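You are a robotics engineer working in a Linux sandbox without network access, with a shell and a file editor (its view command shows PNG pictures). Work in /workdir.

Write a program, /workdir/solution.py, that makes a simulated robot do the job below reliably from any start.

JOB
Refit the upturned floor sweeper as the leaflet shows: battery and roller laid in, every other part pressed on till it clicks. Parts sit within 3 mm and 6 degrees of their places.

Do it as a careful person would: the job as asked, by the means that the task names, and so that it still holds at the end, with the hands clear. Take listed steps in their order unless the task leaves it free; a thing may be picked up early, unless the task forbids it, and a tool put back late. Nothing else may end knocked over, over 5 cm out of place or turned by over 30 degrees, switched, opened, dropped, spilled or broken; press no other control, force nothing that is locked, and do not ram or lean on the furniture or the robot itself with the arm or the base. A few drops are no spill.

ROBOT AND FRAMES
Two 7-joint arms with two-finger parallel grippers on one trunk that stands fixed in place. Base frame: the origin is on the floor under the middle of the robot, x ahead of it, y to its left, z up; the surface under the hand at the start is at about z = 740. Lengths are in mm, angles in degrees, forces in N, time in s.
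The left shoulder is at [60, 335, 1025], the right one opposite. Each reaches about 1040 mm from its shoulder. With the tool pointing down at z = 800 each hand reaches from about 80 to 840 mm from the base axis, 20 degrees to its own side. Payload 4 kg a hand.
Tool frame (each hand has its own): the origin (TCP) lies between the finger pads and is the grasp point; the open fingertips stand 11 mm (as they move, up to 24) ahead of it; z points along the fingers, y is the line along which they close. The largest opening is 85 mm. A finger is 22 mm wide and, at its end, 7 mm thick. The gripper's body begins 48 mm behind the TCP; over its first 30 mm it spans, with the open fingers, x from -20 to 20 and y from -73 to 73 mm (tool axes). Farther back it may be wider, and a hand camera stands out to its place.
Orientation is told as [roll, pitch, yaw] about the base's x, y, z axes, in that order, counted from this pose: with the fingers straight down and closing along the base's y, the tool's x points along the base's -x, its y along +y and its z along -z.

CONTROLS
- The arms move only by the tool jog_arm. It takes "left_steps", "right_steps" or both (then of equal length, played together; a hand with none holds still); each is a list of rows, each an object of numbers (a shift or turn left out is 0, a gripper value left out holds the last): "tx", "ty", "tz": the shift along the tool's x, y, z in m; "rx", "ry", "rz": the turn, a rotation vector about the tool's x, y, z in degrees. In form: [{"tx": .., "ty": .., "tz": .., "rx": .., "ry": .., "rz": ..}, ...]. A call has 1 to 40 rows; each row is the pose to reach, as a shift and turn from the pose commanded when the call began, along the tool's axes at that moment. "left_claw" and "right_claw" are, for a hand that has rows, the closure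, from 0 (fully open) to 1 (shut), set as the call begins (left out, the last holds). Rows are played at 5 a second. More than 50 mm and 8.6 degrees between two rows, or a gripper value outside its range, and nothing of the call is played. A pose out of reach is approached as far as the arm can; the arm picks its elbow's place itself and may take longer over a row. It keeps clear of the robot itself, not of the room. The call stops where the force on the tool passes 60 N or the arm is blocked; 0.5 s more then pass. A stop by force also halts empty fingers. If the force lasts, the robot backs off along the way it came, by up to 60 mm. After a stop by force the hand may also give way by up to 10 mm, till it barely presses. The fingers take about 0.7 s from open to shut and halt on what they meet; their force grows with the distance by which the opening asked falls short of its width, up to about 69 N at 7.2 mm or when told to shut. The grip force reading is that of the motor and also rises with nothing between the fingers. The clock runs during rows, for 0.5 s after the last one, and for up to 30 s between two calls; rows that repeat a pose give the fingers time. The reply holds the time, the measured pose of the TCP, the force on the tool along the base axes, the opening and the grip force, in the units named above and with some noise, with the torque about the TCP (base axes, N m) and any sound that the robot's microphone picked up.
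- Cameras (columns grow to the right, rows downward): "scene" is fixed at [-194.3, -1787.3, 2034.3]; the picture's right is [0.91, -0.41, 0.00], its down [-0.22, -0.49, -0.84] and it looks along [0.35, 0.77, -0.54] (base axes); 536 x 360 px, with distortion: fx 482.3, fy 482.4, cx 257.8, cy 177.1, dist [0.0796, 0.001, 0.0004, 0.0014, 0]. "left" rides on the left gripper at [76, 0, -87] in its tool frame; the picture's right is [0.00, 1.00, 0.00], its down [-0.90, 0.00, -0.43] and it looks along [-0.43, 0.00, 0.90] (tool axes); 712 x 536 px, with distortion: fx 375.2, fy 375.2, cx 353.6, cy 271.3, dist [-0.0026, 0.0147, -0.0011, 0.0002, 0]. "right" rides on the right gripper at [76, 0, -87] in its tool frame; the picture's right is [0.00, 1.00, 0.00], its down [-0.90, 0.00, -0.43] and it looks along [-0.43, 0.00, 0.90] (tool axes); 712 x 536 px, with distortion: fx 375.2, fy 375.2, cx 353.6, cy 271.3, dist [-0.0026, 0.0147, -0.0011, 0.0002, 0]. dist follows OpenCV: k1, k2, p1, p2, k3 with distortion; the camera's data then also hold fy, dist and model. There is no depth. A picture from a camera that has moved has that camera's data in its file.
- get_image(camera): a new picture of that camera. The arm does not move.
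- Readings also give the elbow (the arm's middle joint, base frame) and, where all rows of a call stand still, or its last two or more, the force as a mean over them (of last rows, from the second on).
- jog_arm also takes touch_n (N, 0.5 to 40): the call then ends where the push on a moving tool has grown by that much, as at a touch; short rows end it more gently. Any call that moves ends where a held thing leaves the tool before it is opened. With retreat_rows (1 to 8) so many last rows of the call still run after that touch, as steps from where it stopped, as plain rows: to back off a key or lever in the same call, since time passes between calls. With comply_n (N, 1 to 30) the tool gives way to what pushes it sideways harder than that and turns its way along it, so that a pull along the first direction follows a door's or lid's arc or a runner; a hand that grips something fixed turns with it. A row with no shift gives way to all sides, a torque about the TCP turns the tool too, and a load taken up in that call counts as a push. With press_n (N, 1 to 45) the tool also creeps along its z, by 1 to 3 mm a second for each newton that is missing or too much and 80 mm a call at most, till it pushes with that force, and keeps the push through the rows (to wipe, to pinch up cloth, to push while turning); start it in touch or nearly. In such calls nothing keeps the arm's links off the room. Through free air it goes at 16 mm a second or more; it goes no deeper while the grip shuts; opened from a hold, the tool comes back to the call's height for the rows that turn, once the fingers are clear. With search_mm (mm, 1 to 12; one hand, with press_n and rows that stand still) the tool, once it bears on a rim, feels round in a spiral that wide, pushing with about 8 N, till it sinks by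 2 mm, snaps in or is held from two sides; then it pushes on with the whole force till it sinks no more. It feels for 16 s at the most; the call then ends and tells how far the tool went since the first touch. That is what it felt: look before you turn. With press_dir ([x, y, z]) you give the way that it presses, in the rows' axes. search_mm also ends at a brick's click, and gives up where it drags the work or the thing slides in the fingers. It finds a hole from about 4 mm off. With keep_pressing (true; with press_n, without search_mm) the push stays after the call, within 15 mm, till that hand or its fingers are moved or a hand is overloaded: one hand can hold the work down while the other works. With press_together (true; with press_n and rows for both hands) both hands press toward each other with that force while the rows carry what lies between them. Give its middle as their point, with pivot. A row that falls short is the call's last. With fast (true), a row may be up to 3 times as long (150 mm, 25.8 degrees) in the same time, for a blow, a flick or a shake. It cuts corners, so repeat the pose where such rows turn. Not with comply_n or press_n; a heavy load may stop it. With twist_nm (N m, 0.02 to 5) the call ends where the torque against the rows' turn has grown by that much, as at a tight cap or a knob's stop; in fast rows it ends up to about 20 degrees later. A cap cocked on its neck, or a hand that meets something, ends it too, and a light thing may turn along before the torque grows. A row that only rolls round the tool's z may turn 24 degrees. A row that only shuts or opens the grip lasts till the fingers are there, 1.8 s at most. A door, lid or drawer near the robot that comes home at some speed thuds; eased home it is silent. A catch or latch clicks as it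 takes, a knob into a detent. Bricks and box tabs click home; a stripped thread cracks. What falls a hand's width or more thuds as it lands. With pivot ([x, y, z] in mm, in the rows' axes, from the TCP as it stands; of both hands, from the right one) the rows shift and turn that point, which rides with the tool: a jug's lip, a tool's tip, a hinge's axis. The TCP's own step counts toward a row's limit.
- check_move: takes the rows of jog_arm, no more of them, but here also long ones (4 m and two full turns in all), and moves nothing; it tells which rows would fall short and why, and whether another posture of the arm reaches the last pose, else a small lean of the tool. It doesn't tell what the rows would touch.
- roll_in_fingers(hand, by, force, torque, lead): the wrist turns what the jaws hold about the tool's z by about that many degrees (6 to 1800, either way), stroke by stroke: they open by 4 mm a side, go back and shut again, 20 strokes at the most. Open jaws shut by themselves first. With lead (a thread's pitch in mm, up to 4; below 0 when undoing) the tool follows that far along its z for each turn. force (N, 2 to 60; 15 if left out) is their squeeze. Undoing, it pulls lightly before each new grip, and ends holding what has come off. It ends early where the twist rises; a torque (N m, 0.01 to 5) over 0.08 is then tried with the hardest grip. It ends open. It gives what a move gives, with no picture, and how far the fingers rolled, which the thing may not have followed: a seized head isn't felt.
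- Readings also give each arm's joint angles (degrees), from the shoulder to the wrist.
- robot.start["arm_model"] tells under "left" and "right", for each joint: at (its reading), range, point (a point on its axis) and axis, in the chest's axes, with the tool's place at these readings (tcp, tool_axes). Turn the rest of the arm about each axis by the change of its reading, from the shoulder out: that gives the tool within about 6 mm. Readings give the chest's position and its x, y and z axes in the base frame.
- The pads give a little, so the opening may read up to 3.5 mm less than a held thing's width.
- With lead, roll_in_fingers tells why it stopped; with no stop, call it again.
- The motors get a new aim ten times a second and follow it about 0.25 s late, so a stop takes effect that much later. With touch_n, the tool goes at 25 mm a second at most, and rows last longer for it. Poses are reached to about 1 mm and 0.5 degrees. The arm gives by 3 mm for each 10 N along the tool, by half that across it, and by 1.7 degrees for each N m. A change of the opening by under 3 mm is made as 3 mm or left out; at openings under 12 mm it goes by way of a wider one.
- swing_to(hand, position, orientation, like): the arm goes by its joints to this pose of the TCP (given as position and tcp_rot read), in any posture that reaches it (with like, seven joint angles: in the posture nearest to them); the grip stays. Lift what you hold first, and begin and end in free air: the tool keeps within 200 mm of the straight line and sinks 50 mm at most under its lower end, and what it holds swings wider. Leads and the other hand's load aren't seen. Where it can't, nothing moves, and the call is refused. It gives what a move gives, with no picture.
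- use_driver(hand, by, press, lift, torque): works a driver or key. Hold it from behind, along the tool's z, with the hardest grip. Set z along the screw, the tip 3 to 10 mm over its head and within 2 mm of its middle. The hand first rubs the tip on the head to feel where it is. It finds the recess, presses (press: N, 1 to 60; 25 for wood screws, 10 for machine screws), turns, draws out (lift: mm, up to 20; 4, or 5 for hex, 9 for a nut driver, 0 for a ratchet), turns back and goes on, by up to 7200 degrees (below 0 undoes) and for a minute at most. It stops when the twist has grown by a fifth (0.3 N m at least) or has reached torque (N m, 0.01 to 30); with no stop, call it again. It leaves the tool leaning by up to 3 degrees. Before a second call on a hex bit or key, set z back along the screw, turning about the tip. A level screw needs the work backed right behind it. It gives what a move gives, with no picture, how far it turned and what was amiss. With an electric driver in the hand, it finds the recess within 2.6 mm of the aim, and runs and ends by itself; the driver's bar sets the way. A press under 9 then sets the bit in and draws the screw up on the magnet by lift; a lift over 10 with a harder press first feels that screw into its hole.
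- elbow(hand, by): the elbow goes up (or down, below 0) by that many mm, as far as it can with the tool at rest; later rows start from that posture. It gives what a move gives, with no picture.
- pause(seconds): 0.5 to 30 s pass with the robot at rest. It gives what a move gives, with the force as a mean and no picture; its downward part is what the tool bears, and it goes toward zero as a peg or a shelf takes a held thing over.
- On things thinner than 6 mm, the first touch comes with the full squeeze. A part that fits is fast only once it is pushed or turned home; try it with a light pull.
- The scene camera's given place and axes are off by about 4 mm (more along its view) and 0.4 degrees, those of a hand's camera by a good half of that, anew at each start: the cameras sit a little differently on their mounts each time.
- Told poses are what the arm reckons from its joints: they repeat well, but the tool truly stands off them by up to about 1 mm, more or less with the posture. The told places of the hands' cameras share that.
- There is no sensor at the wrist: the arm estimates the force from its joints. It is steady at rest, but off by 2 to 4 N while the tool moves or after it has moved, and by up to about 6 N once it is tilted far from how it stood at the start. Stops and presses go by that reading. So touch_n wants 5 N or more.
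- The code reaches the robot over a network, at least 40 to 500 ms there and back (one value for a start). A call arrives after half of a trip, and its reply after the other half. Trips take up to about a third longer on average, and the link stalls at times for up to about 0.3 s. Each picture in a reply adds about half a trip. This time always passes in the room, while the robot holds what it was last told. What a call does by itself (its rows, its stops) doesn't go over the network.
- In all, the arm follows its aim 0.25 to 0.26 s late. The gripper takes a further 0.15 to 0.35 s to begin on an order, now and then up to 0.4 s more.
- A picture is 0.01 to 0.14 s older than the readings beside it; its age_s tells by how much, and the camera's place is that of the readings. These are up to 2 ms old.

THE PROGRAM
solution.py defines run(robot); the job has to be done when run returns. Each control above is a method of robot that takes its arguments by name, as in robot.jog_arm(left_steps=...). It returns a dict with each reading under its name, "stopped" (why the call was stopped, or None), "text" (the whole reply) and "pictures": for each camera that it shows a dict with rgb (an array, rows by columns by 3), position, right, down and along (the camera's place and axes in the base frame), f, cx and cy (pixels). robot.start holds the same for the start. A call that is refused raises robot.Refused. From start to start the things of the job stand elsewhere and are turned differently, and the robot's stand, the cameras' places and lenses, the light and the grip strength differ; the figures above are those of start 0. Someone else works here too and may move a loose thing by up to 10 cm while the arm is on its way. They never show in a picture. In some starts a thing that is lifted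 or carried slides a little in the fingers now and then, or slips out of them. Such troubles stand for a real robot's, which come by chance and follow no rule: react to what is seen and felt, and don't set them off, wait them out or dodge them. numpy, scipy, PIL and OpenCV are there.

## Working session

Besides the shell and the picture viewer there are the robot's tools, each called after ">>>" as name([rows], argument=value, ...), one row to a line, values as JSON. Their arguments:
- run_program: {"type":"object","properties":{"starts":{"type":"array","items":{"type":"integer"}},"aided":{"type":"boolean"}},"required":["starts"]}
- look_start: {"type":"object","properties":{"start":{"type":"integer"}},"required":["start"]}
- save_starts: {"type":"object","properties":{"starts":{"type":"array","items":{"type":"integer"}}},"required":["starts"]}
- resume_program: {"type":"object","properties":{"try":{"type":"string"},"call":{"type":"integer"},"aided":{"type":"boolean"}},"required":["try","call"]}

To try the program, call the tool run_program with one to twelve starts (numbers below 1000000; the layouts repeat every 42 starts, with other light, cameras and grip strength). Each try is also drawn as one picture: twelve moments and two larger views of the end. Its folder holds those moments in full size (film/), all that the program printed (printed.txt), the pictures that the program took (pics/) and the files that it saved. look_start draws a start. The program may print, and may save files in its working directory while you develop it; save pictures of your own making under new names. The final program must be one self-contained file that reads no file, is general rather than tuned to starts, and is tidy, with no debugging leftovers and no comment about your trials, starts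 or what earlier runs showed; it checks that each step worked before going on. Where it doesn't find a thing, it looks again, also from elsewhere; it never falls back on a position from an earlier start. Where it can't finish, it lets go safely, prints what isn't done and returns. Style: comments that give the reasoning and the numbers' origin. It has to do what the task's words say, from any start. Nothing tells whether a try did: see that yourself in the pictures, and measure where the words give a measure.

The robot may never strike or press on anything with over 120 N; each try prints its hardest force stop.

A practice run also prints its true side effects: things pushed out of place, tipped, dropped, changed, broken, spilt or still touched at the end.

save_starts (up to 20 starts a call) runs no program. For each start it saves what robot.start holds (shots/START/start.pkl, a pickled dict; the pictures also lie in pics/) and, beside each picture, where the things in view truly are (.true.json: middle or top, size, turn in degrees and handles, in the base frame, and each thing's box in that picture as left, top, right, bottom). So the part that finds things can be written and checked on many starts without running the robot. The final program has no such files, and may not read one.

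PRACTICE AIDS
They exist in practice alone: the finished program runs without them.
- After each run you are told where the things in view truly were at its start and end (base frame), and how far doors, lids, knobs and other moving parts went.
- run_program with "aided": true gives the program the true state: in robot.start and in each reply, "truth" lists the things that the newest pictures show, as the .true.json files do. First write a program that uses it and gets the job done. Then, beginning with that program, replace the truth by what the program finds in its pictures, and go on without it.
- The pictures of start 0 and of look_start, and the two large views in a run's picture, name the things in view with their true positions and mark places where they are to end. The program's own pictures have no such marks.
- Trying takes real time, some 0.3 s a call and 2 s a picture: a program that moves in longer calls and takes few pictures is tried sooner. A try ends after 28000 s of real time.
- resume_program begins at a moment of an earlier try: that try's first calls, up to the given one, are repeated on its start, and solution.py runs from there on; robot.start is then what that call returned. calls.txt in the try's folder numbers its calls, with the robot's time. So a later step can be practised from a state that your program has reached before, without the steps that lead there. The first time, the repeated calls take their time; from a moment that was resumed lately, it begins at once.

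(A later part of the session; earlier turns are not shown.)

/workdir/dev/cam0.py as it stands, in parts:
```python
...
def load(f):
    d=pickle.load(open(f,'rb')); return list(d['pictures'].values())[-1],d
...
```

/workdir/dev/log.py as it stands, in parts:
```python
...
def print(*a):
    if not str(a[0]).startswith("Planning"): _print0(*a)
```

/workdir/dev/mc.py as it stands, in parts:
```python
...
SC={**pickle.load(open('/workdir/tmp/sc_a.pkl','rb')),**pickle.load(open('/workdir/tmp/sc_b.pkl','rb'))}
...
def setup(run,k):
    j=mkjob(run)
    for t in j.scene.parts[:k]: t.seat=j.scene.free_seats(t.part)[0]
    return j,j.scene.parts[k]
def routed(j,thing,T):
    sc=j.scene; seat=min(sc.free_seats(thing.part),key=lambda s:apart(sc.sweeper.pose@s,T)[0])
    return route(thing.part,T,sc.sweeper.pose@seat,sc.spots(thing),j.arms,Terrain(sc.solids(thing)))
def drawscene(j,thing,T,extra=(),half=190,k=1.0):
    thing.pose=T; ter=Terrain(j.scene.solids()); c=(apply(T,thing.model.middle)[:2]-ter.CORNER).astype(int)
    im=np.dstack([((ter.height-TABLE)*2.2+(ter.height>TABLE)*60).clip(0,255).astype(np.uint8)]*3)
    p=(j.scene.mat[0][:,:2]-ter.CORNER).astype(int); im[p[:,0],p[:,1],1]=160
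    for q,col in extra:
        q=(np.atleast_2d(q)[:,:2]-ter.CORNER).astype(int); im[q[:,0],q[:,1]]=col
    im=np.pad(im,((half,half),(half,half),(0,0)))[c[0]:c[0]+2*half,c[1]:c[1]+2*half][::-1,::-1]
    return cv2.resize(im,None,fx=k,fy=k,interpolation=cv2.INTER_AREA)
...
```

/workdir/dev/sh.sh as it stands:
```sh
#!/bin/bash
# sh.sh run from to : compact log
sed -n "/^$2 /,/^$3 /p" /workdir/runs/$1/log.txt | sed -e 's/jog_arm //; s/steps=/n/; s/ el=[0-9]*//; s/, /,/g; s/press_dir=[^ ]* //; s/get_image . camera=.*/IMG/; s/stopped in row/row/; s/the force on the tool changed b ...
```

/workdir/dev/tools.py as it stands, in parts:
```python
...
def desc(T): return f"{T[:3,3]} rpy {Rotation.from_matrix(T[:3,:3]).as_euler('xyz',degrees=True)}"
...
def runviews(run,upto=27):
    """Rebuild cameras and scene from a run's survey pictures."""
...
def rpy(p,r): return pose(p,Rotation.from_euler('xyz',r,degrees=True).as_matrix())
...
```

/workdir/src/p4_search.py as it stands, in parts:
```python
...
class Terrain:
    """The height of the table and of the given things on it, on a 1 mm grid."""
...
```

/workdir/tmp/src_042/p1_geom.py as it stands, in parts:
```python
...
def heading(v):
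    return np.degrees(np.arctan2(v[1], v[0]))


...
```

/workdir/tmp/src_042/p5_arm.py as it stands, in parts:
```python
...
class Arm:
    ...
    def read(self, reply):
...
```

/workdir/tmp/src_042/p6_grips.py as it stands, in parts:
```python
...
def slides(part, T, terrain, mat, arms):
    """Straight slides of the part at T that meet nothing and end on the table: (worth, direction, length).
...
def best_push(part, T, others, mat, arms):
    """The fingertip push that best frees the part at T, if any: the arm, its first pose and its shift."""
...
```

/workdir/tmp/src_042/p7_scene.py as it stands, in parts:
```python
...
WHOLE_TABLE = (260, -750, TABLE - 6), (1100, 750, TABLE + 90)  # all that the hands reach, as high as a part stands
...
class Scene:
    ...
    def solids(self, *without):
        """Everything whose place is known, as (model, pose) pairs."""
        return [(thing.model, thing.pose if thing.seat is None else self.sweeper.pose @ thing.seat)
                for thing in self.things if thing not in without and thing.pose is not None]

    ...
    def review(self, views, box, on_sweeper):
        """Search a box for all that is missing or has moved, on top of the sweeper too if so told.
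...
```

View /workdir/tmp/a.png

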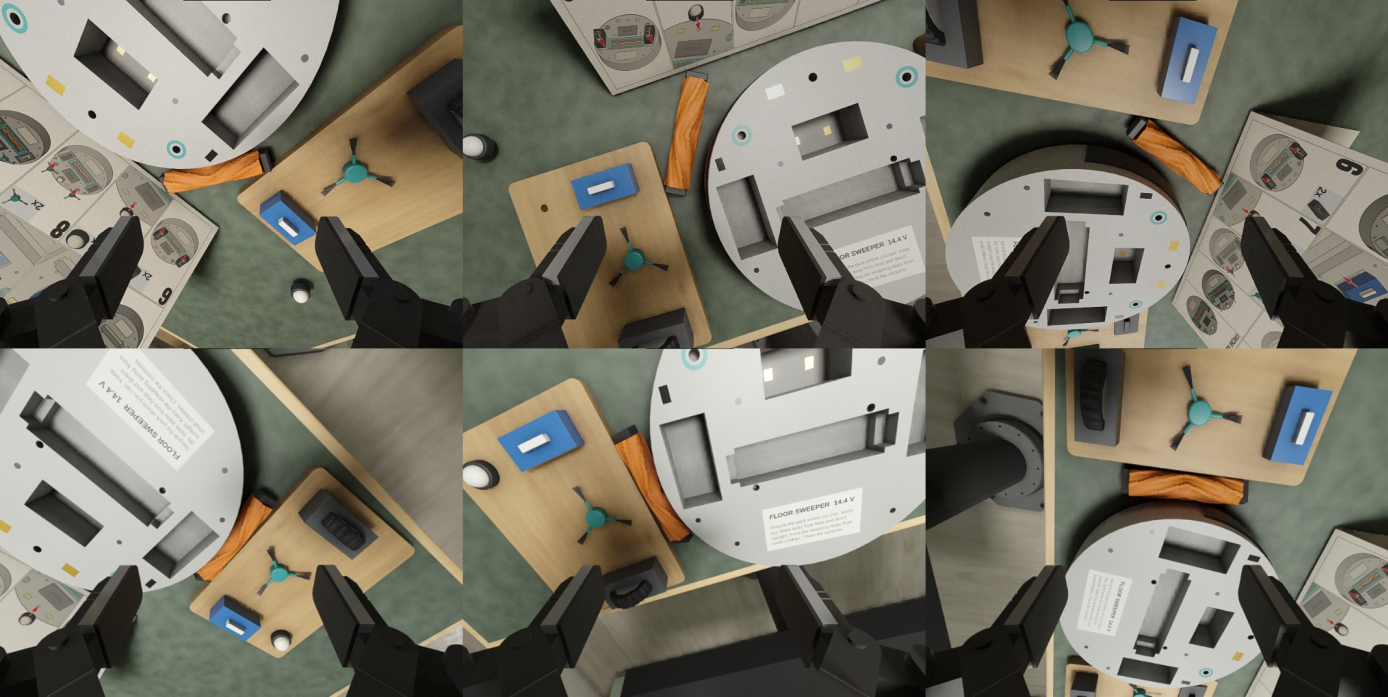

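```bash
cd /workdir && cat > tmp/c80.py <<'E'
import sys; A=sys.argv[1:]; sys.argv=sys.argv[:1]
exec(open('/workdir/dev/mc.py').read())
import os
ims=[]
for run,T,sw in ('045_start80',rpy([572.5,192.8,756.3],[27.7,0,-175]),None),('045_start74',rpy([800.5,104.5,756.7],[0,0,-30.9]),rpy([683,-41,810],[0,0,-91])),('045_start74',rpy([762.5,108.1,756.5],[1.5,.4,-25.6]),None):
    f=f'/workdir/tmp/sc_{run}.pkl'
    if not os.path.exists(f):
        V,sc,truth,sv=runviews(run); sc.review(sv,WHOLE_TABLE,False); pickle.dump(([t.pose for t in sc.things],sc.mat),open(f,'wb'))
    SC[run]=pickle.load(open(f,'rb')); j,thing=setup(run,2); thing.pose=T
    if sw is not None: j.scene.sweeper.pose=sw
    pts,bare=j.scene.mat; ter=Terrain(j.scene.solids(thing)); t0=time.time()
    leg=routed(j,thing,T); print(run,'route',leg and (leg[0].side,leg[2],leg[1][:3,3].round()))
    print(' slides',[(round(w,1),round(heading(way)),l) for w,way,l in slides(thing.part,T,ter,pts[bare>15],j.arms)])
    p=best_push(thing.part,T,j.scene.solids(thing),pts[bare>15],j.arms); print(' push',p and (p[0].side,desc(p[1]),p[2]),time.time()-t0)
    ims.append(drawscene(j,thing,T,half=190,k=1.1))
cv2.imwrite('tmp/a.png',np.hstack(ims))
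E
OMP_NUM_THREADS=1 python tmp/c80.py; dev/sh.sh 045_start74 69 76 150; dev/sh.sh 045_start79 78 86 150 | grep -v IMG
```

```text
045_start80 route None
 slides []
 push None 1.5026917457580566
045_start74 route None
 slides []
 push None 0.4558906555175781
045_start74 route None
 slides []
 push None 0.26241421699523926
69 IMG
# found roller 0.74 <[762.5,108.1,756.5] [1.5,0.4,-25.6]> 0.27 <[667.8,-39.1,801.9] [-3.0,-1.4,-91.6]>
# state roller [175.0,-45.5,1.6,65.5] False
# NUDGE <[660.3,136.1,771.1] [-160.7,-10.8,-91.8]> [50.0,0.0,0.0]
70 l n27 p=[665.7,138.0,864.6] r=[-11.4,15.9,113.6] F=[-0.6,0.4,1.1] w=85.0 j=[1,44,-25,83,21,37,34]
71 l n9 p=[660.0,135.9,790.6] r=[-19.2,10.8,88.3] F=[0.1,-1.2,-0.8] w=85.0 j=[1,50,-25,90,33,24,49]
72 l n1 claw=1.00 p=[660.1,135.9,790.9] r=[-19.2,10.8,88.3] F=[0.1,-1.1,-0.8] w=0.0 j=[1,50,-25,90,33,24,49]
73 l n4 touch_n=8 p=[659.9,136.4,770.8] r=[-19.2,10.8,88.2] F=[0.1,-0.1,0.3] w=0.0 j=[2,52,-23,91,33,21,48]
74 l n11 touch_n=8 p=[710.2,136.2,770.8] r=[-19.2,10.8,88.3] F=[-0.7,1.5,0.1] w=0.0 j=[0,57,-26,79,32,29,53]
75 l n3 p=[698.9,142.4,803.5] r=[-19.2,10.8,88.3] F=[-0.5,-1.0,-1.2] w=0.0 j=[-2,53,-28,82,31,30,53]
76 l n5 claw=0.00 p=[698.8,142.4,823.4] r=[-19.2,10.7,88.3] F=[0.9,2.0,-0.2] w=85.0 j=[-2,52,-29,81,30,33,54]
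# found roller 0.76 <[458.4,-190.9,756.9] [62.0,0.1,-10.3]> 0.36 <[530.5,-36.3,802.1] [0.0,0.0,-88.3]>
# state roller [179.7,-45.2,61.9,78.1] False
# NUDGE <[551.2,-224.8,789.7] [180.0,-22.0,90.0]> [-77.3,20.7,0.0]
79 r n26 p=[538.3,-229.5,862.2] r=[-10.0,15.7,-122.7] F=[0.1,-1.2,-0.9] w=85.2 j=[-17,39,-26,96,-3,47,57]
80 r n8 p=[550.4,-224.4,809.6] r=[0.1,21.8,-90.2] F=[-1.6,1.4,1.2] w=85.2 j=[-22,48,-34,96,4,40,85]
81 r n1 claw=1.00 p=[550.4,-224.6,809.9] r=[0.1,21.8,-90.2] F=[-1.7,1.5,1.2] w=0.0 j=[-22,48,-34,96,4,40,85]
82 r n5 touch_n=8 p=[552.1,-225.4,789.0] r=[-0.2,22.2,-89.9] F=[-1.5,0.3,-1.0] w=0.0 j=[-22,51,-34,96,5,39,86]
83 r n17 touch_n=8 p=[472.9,-203.9,790.8] r=[0.2,22.2,-89.9] F=[-0.8,0.1,2.3] w=0.0 j=[-23,45,-35,112,4,27,83]
84 r n3 p=[473.4,-217.2,823.4] r=[0.2,22.1,-89.9] F=[-1.8,0.6,-0.4] w=0.0 j=[-26,41,-38,111,3,33,84]
85 r n5 claw=0.00 p=[473.4,-216.9,842.7] r=[0.5,21.9,-89.9] F=[-2.5,-2.0,0.5] w=85.2 j=[-27,39,-39,110,2,35,84]
# TROUBLE no grip leads the roller to its seat
86 r n14 p=[427.4,-165.2,970.3] r=[-0.3,-0.1,-40.0] F=[-3.4,0.8,0.0] w=85.2 j=[-9,24,-47,99,19,65,97]
```

View /workdir/tmp/a.png

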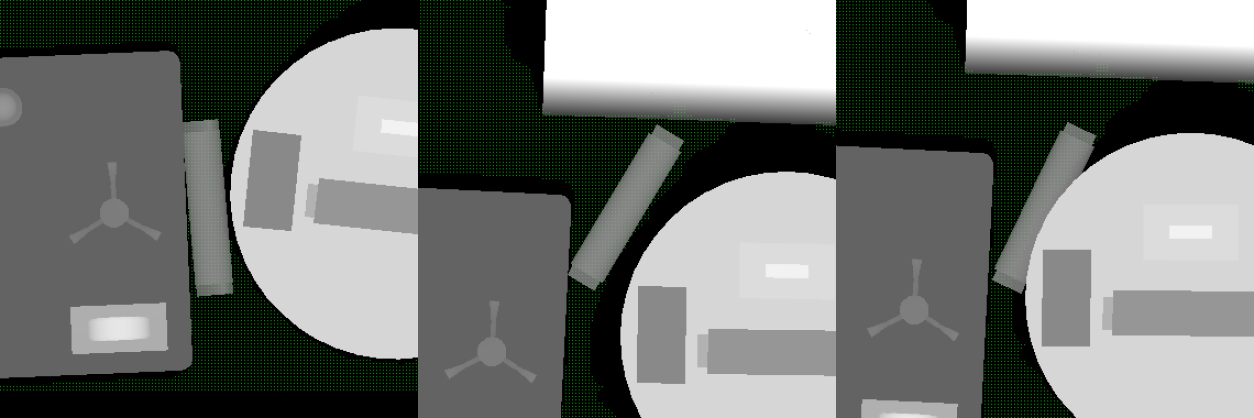

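```bash
cd /workdir && wc -l src/*.py && cat dev/build.sh && cat src/p6_grips.py
```

```text
    22 src/p0_head.py
   188 src/p1_geom.py
   129 src/p2_models.py
   251 src/p3_vision.py
   323 src/p4_search.py
   157 src/p5_arm.py
   284 src/p6_grips.py
   204 src/p7_scene.py
   534 src/p8_job.py
  2092 total
#!/bin/bash
# dev build: with logging; "final": without
cd /workdir
if [ "$1" = final ]; then cat src/p*.py | grep -v '# DEV$' > solution.py; else cat src/p*.py dev/log.py $1 > solution.py; fi
python -m pyflakes solution.py 2>/dev/null; python -c "compile(open('solution.py').read(),'s','exec')"; wc -l solution.py


# ----------------------------------------------------------------------------
# Grips: where the fingers can take a part, and where the hand then has room.
# ----------------------------------------------------------------------------
GAP = 4.0        # between pad and part while the fingers go in or out
APPROACH = 35.0  # how far they go in and out along their axis: nearly a finger's length


def cloud(pieces, spacing):
    """The corners of convex pieces, and points on their edges about `spacing` apart."""
    corners, between_corners = [], []
    for hull in map(ConvexHull, pieces):
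        corners.append(hull.points[hull.vertices])
        for triangle in hull.points[hull.simplices]:
            between_corners += [along_edge(a, b, spacing / 2)[0] for a, b in zip(triangle, np.roll(triangle, 1, 0))]
    points = np.vstack(corners + between_corners)
    return np.float32(points[np.unique(np.round(points / spacing), axis=0, return_index=True)[1]])


@functools.cache
def hand_cloud(width):
    """Points on the fingers' ends, and on the rest of the hand."""
    pieces = finger_pieces(width)
    return cloud(pieces[:2] + pieces[5:7], 5), cloud(pieces[2:5] + pieces[7:] + HAND_PIECES, 16)


def clearance(poses, points, terrain, radius):
    """For each pose, the least height of the points over the terrain around them."""
    poses = np.float32(poses)
    world = (poses[:, :3, :3].reshape(-1, 3) @ points.T).reshape(len(poses), 3, len(points)) + poses[:, :3, 3:]
    return (world[:, 2] - terrain.under(world.swapaxes(1, 2), radius)).min(1)


def room(tools, width, terrain):
    """How far the hand could sink at each pose, less 1 mm for the fingers' ends and 6 for the rest."""
    ends, rest = hand_cloud(round(width))
    spare = clearance(tools, ends, terrain, 2) - 1
    free = spare >= 0
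    spare[free] = np.minimum(spare[free], clearance(tools[free], rest, terrain, 12) - 6)
    return spare


@dataclass(eq=False)
class Part:
    """A kind of part: its seats in the sweeper's frame, and how it can be handled."""

    name: str
    model: Model
    seats: list
    pinches: list            # pairs of opposite faces: middle, closing direction, width, and a cost if the pair is poor
    rests: list              # directions that can point up when it stands on the bare mat
    push: tuple = None       # where fingertips can press it home, if it is of the kind that clicks
    drops: tuple = (0,)      # heights over its seat from which it may slide in, where the fingers can't follow
    twins: list = None       # turns that make no difference in its seat; by default the model's
    leans: list = ()         # its rests if it lies on its back: from a steep lean it drops upright
    mixups: list = ()        # moves to poses that a picture hardly tells from the true one

    def __post_init__(self):
        self.twins = np.array(self.twins or self.model.twins)

    def lookalikes(self, T):
        if self.model is ROLLER:  # it rests on one of its twelve flats, or between two chocks on a corner
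            T = T @ turn(X, -heading(T[2, 2:0:-1]))
        return [T @ move for move in self.mixups]

    def error(self, T, seat):
        """How far the part at T is off a seat: sideways (at the sweeper's floor), upward, in tilt and in yaw."""
        T = min((inv(seat) @ T @ twin for twin in self.twins), key=lambda T: apart(T, np.eye(4))[1])
        aside = apply(T, -self.seats[0][2, 3] * Z)[:2]
        yaw = abs(heading(T[:3, 0])) * (self.model is not CASTOR)  # the castor is round
        return np.array([np.linalg.norm(aside), T[2, 3], angle(T[:3, 2], Z), yaw])

    def grips(self):
        """The tool's poses in the part's frame, with the width and the cost of each.

        A grip costs more the less of the pads it covers and the farther they are from the part's middle.
        """
        plane = np.array([(x, 0, z) for x in np.arange(-45, 45, 1.5) for z in np.arange(-45, 45, 1.5)])
        grips = []
        for middle, axis, width, *poor in self.pinches:
            frame = shift(*middle) @ swing(Y, axis)
            touched = [plane[abs(self.model.distance(apply(frame, plane + side * width / 2 * Y))) < 0.3]
                       for side in (1, -1)]
            for slant in range(0, 360, 15):
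                x, y, z = apply(inv(frame @ turn(Y, slant)), self.model.surface).T
                contacts = [apply(turn(Y, -slant), points) for points in touched]
                weight = apply(inv(frame @ turn(Y, slant)), self.model.middle)
                ranked = []
                for aside, depth in itertools.product((0, -7, 7), (-4, -2, 0, 1.5, 3, 4.5, 7, 10, 13, 17, 22)):
                    # A finger is 22 wide, up to 13 thick and 38 long; behind it the links spread out.
                    in_way = ((abs(x - aside) < 12) & (z < depth + 1)
                              & (abs(y) > width / 2 + 0.6) & (abs(y) < width / 2 + GAP + 14))
                    pads = [c[(abs(c[:, 0] - aside) < 10) & (c[:, 2] < depth - 0.5) & (c[:, 2] > depth - 35)]
                            for c in contacts]
                    area = 1.5 ** 2 * min(map(len, pads))
                    if area > 12 and not (in_way | (abs(x - aside) < 24) & (z < depth - 40)).any():
                        lever = np.linalg.norm(np.vstack(pads).mean(0) - weight)
                        ranked.append((150 / area + lever / 20 + abs(aside) / 10 + sum(poor), aside, depth))
                for cost, aside, depth in ranked:
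                    # A shallower grip is only worth keeping if no other one is as shallow and better.
                    if all(other[0] >= cost for other in ranked if other[1] == aside and other[2] < depth):
                        tool = frame @ turn(Y, slant) @ shift(aside, 0, depth - fingertip(width))
                        grips += [(tool @ half_turn, width, cost) for half_turn in turns(2)]
        return tuple(map(np.array, zip(*grips)))

    def holds(self, T, arms, terrain):
        """For the part at T: the cost of each grip, by arm, twin and grip. It is infinite where it can't be."""
        grips, widths, _ = self.grips
        tools = ((T @ self.twins)[:, None] @ grips).reshape(-1, 4, 4)
        costs = np.full((len(arms), len(tools)), np.inf)
        for width in set(widths):  # the tool may lean by up to 63 degrees: beyond that the wrist nears the table
            index = np.flatnonzero((np.tile(widths, len(self.twins)) == width) & (tools[:, 2, 2] < -0.45))
            costs[:, index] = strain(tools[index], width, arms, terrain)
        return costs.reshape(len(arms), len(self.twins), -1)


def strain(tools, width, arms, terrain):
    """What it costs each arm to stand at each tool pose: lean, lack of room, joints near limits, reaching across."""
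    spare = room(tools, width + 2 * GAP, terrain)
    free = np.flatnonzero(spare >= 0)
    spare = np.minimum(spare[free], room(tools[free], width, terrain))
    costs = np.full((len(arms), len(tools)), np.inf)
    for row, arm in zip(costs, arms):
        margin, roll = arm.posture(tools[free])
        margin = np.minimum(margin, arm.posture(tools[free] @ shift(z=-APPROACH))[0])  # its way in needs reach too
        cost = (6 * (1 + tools[free, 2, 2]) + 2 * abs(tools[free, 2, 1]) + 1 / (1 + spare.clip(0))
                + (20 - margin).clip(0) / 5 + (roll / 200) ** 2 + (-arm.sign * tools[free, 1, 3]).clip(0) / 100)
        row[free] = np.where((margin > 2) & (spare >= 0), cost, np.inf)
    return costs


def flip(height):
    """The move that turns a part over about that height."""
    return shift(z=2 * height) @ turn(X, 180)


def leaning(*axes):
    """Directions that point up when a part leans steeply about one of the axes, or lies on its back."""
    return [turn(axis, tilt)[:3, 2] for axis in axes for tilt in (60, 70)] + [-Z]


PICK = 8.0   # the cost of one more pick, on the scale of the costs of grips and postures
POOR = 20.0  # the cost of a grip on an edge, a stem or an arm: it is only for fetching a fallen part
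FLATS, CORNERS = ([turn(X, first + 30 * k)[:3, 2] for k in range(6)] for first in (0, 15))  # round the roller
PARTS = [  # in the leaflet's order
    Part("battery", BATTERY, [shift(0, 60, -42)],
         [((0, 0, 31), Y, 8), ((0, 0, 31), X, 30), ((0, 0, 13), Y, 38), ((0, 0, 13), X, 72), ((0, 0, 17.75), Z, 35.5),
          ((0, 11, 13), Z, 26, POOR), ((26, 0, 13), Z, 26, POOR)],
         [Z, Y, X], drops=(0, 8, 16)),
    Part("battery cover", COVER, [shift(0, 60, 0)],
         [((0, 0, 8), Y, 11.4), ((0, 0, 8), X, 38), ((0, 0, 1.5), Y, 50), ((0, 0, -3), Y, 38),
          ((0, 0, -3), X, 72, POOR), ((0, 14, -1.5), Z, 9, POOR), ((29, 0, -1.5), Z, 9, POOR)],
         [Z], (0, 0, 12.8), leans=leaning(X, Y)),
    Part("roller", ROLLER, [shift(0, -14, -8)],
         [((x, 0, 0), axis, 33.4) for axis in FLATS for x in (0, -30, 30)]
         + [((0, 0, 0), axis, 33.4, 4) for axis in CORNERS],
         FLATS, drops=(11,), twins=turns(2, X), mixups=turns(24, X)[:12]),
    Part("roller guard", GUARD, [shift(0, -14, 0)],
         [((0, 0, 4.5), Y, 57), ((35, 0, 4.5), Y, 57), ((0, 23.5, 4.5), Y, 10), ((0, 23.5, 4.5), Z, 9, POOR),
          ((40, 23.5, 4.5), Y, 10, POOR), ((-40, 23.5, 4.5), Y, 10, POOR), ((78, 0, 4.5), X, 14, POOR)],
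         [Z], (55, 23.5, 9), leans=leaning(Y), mixups=[flip(4.5)]),
    Part("drive unit", DRIVE, [shift(side * 113, 0, -35) for side in (1, -1)],
         [((0, 0, 46), X, 20), ((0, 0, 20), X, 42), ((0, 0, 30.5), Z, 61), ((0, 0, 37), Y, 55.4),
          ((15, 0, 17.5), Z, 35, POOR)],
         [Z, Y, X], (0, 0, 61)),
    Part("ball castor", CASTOR, [shift(0, 121, 0)], [((0, 0, 5.75), Y, 34), ((0, 0, -7), Y, 8, POOR)],
         [unit((1, 0, 1))], (0, 0, 24), leans=[X, unit((1, 0, 1))],
         mixups=[shift(z=6) @ turn(axis, 14) @ shift(z=-6) for axis in (X, Y, -X, -Y)]),
    Part("side brush", BRUSH, [shift(side * 90, 88, 0) for side in (1, -1)],
         [((0, 0, 6), X, 25.4), ((0, -8, 6), Z, 12, POOR), ((0, 0, -5), X, 8, POOR), ((0, 19, 7.8), X, 4, POOR)],
         [turn(X, -43)[:3, 2]], (0, 0, 12), leans=leaning(X, -X)),  # it tips onto its stem and two arms
]


def placings(model, ups, spots):
    """Poses of a model standing on each spot, with each of these directions up, in twelve yaws."""
    poses = [turn(Z, yaw) @ swing(up, Z) @ shift(*-model.middle) for up in ups for yaw in range(0, 360, 30)]
    return [shift(*spot - apply(T, model.corners)[:, 2].min() * Z) @ T for spot in spots for T in poses]


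def route(part, start, seat, spots, arms, terrain, failed=()):
    """The first leg of the cheapest way from a pose to the seat, if any: the arm, its grip and width, the part's goal.

    Where no grip suits both ends, the part is set down in between, turned as needed.
    Grips like those that have failed (within 8 degrees) cost more.
    """
    grips, widths, quality = part.grips
    for grip, width in failed:
        alike = (grips[:, :3, 2] @ (part.twins @ grip)[:, :3, 2].T).max(1) > 0.99
        quality = quality + 3 * (alike & (widths == width))

    def holds(T):
        return part.holds(T, arms, terrain)

    first = holds(start)
    if not np.isfinite(first.min()):  # in a tight spot the fingertips may graze the ground: they go in by touch
        first = holds(shift(z=2) @ start)
    if not np.isfinite(first.min()):
        return None
    goals = [shift(z=drop) @ seat for drop in part.drops]
    arrivals = np.array([holds(goal).min(1) + drop / 4 for goal, drop in zip(goals, part.drops)])
    above = [spot + 12 * Z for spot in spots]  # a part that is to tip over anyway needn't touch down
    if (first.min(1) + quality + arrivals).min() > 2 * PICK:
        overturned = part.leans and start[2, 2] < -0.5
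        lying = placings(part.model, part.leans, above) if overturned else placings(part.model, part.rests, spots)
        if lying:
            # The mat is preferred to a board, which has holes and can slide.
            there = np.array([holds(T).min(1) + (apart(start, T)[0] + apart(T, seat)[0]) / 600
                              + 3 * (terrain.under(T[:3, 3]) > TABLE) for T in lying])
            onward = arrivals.min(0)
            for _ in range(3):
                through = there + (there + quality + onward).min((1, 2), keepdims=True) + PICK
                onward = np.minimum(onward, through.min(0))
            goals, arrivals = goals + lying, np.vstack([arrivals, through])
    if spots and not np.isfinite((first.min(1) + arrivals).min()):
        # With no whole way in sight, it is fetched out into the open and let drop from as nearly upright as can be.
        up = start[2, :3]
        ups = [turn(np.cross(up, Z), by)[:3, :3] @ up for by in np.arange(0, angle(up, Z) + 1, 15)]
        goals = placings(part.model, ups, above[:4])
        arrivals = np.array([holds(T).min(1) + angle(T[:3, 2], Z) / 5 for T in goals])
    total = first.min(1) + quality + arrivals
    if not np.isfinite(total.min()):
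        return None
    goal, arm, grip = np.unravel_index(total.argmin(), total.shape)
    return arms[arm], part.twins[first[arm, :, grip].argmin()] @ grips[grip], widths[grip], goals[goal]


@functools.cache
def stances():
    """Poses of the shut hand, leaning every way, with its fingertips standing on the origin."""
    tools = [turn(Z, bearing) @ turn(Y, slant) @ DOWN @ turn(Z, yaw) @ shift(z=-fingertip(0))
             for slant in (8, 22, 38, 55) for bearing in range(0, 360, 30) for yaw in range(0, 360, 30)]
    return np.array([shift(z=-apply(T, hand_cloud(0)[0])[:, 2].min()) @ T for T in tools])


def slides(part, T, terrain, mat, arms):
    """Straight slides of the part at T that meet nothing and end on the table: (worth, direction, length).

    A slide is worth more the more grips and room it opens up, for a pushed part also turns and strays.
    """
    body, middle = apply(T, part.model.surface), apply(T, part.model.middle)
    foot = body[:, 2].min()
    for bearing in range(0, 360, 15):
        way = turn(Z, bearing)[:3, 0]
        for length in range(10, 151, 10):
            moved, end = body + length * way, middle + length * way
            ground = terrain.under(end, -10)
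            if (terrain.under(moved, -2) - moved[:, 2]).max() > 2 or ground < foot - 20:  # a board is 18 high
                break
            if length in (20, 40, 70, 110, 150) and (ground > TABLE or abs(mat - end)[:, :2].max(1).min() < 3):
                grips = np.isfinite(part.holds(shift(*length * way) @ T, arms, terrain)).sum()
                before, after = terrain.room_around(np.array([middle, end]), terrain.height < foot + 3).clip(0, 100)
                if grips or after > before + 10:
                    yield 3 * np.log1p(grips) + 10 * (grips > 0) + after / 10 - length / 50, way, length


def best_push(part, T, others, mat, arms):
    """The fingertip push that best frees the part at T, if any: the arm, its first pose and its shift."""
    terrain, occupied = Terrain(others), Terrain(others + [(part.model, T)])
    middle = apply(T, part.model.middle)
    body = apply(T, part.model.surface) - middle
    best, least = None, np.inf
    for worth, way, length in sorted(slides(part, T, terrain, mat, arms), key=lambda slide: -slide[0]):
        across = np.cross(Z, way)
        # The fingertips start 17 mm behind the part. Low down and in line with its middle, they neither tip
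        # nor turn it; but in a tight spot they may have to push off the middle, or from over a board.
        for aside, height in itertools.product((0, 0.25, -0.25), (5, 23)):
            line = aside * np.ptp(body @ across)
            met = body[(abs(body @ across - line) < 12) & (body[:, 2] > body[:, 2].min() + height + 2)]
            cost = 16 * abs(aside) + height / 6 - worth
            if cost > least or not len(met):
                continue
            tip = middle + ((met @ way).min() - 17) * way + line * across + (body[:, 2].min() + height) * Z
            tools, step = shift(*tip) @ stances(), (length + 10) * way
            costs = cost + strain(tools, 0, arms, occupied)
            free = np.flatnonzero(np.isfinite(costs).any(0))
            for share in 0.25, 0.5, 0.75, 1:
                costs[:, free] += strain(shift(*share * step) @ tools[free], 0, arms, terrain) / 4
            if costs.min() < least:
                arm, index = np.unravel_index(costs.argmin(), costs.shape)
                best, least = (arms[arm], tools[index], step), costs.min()
    return best
```

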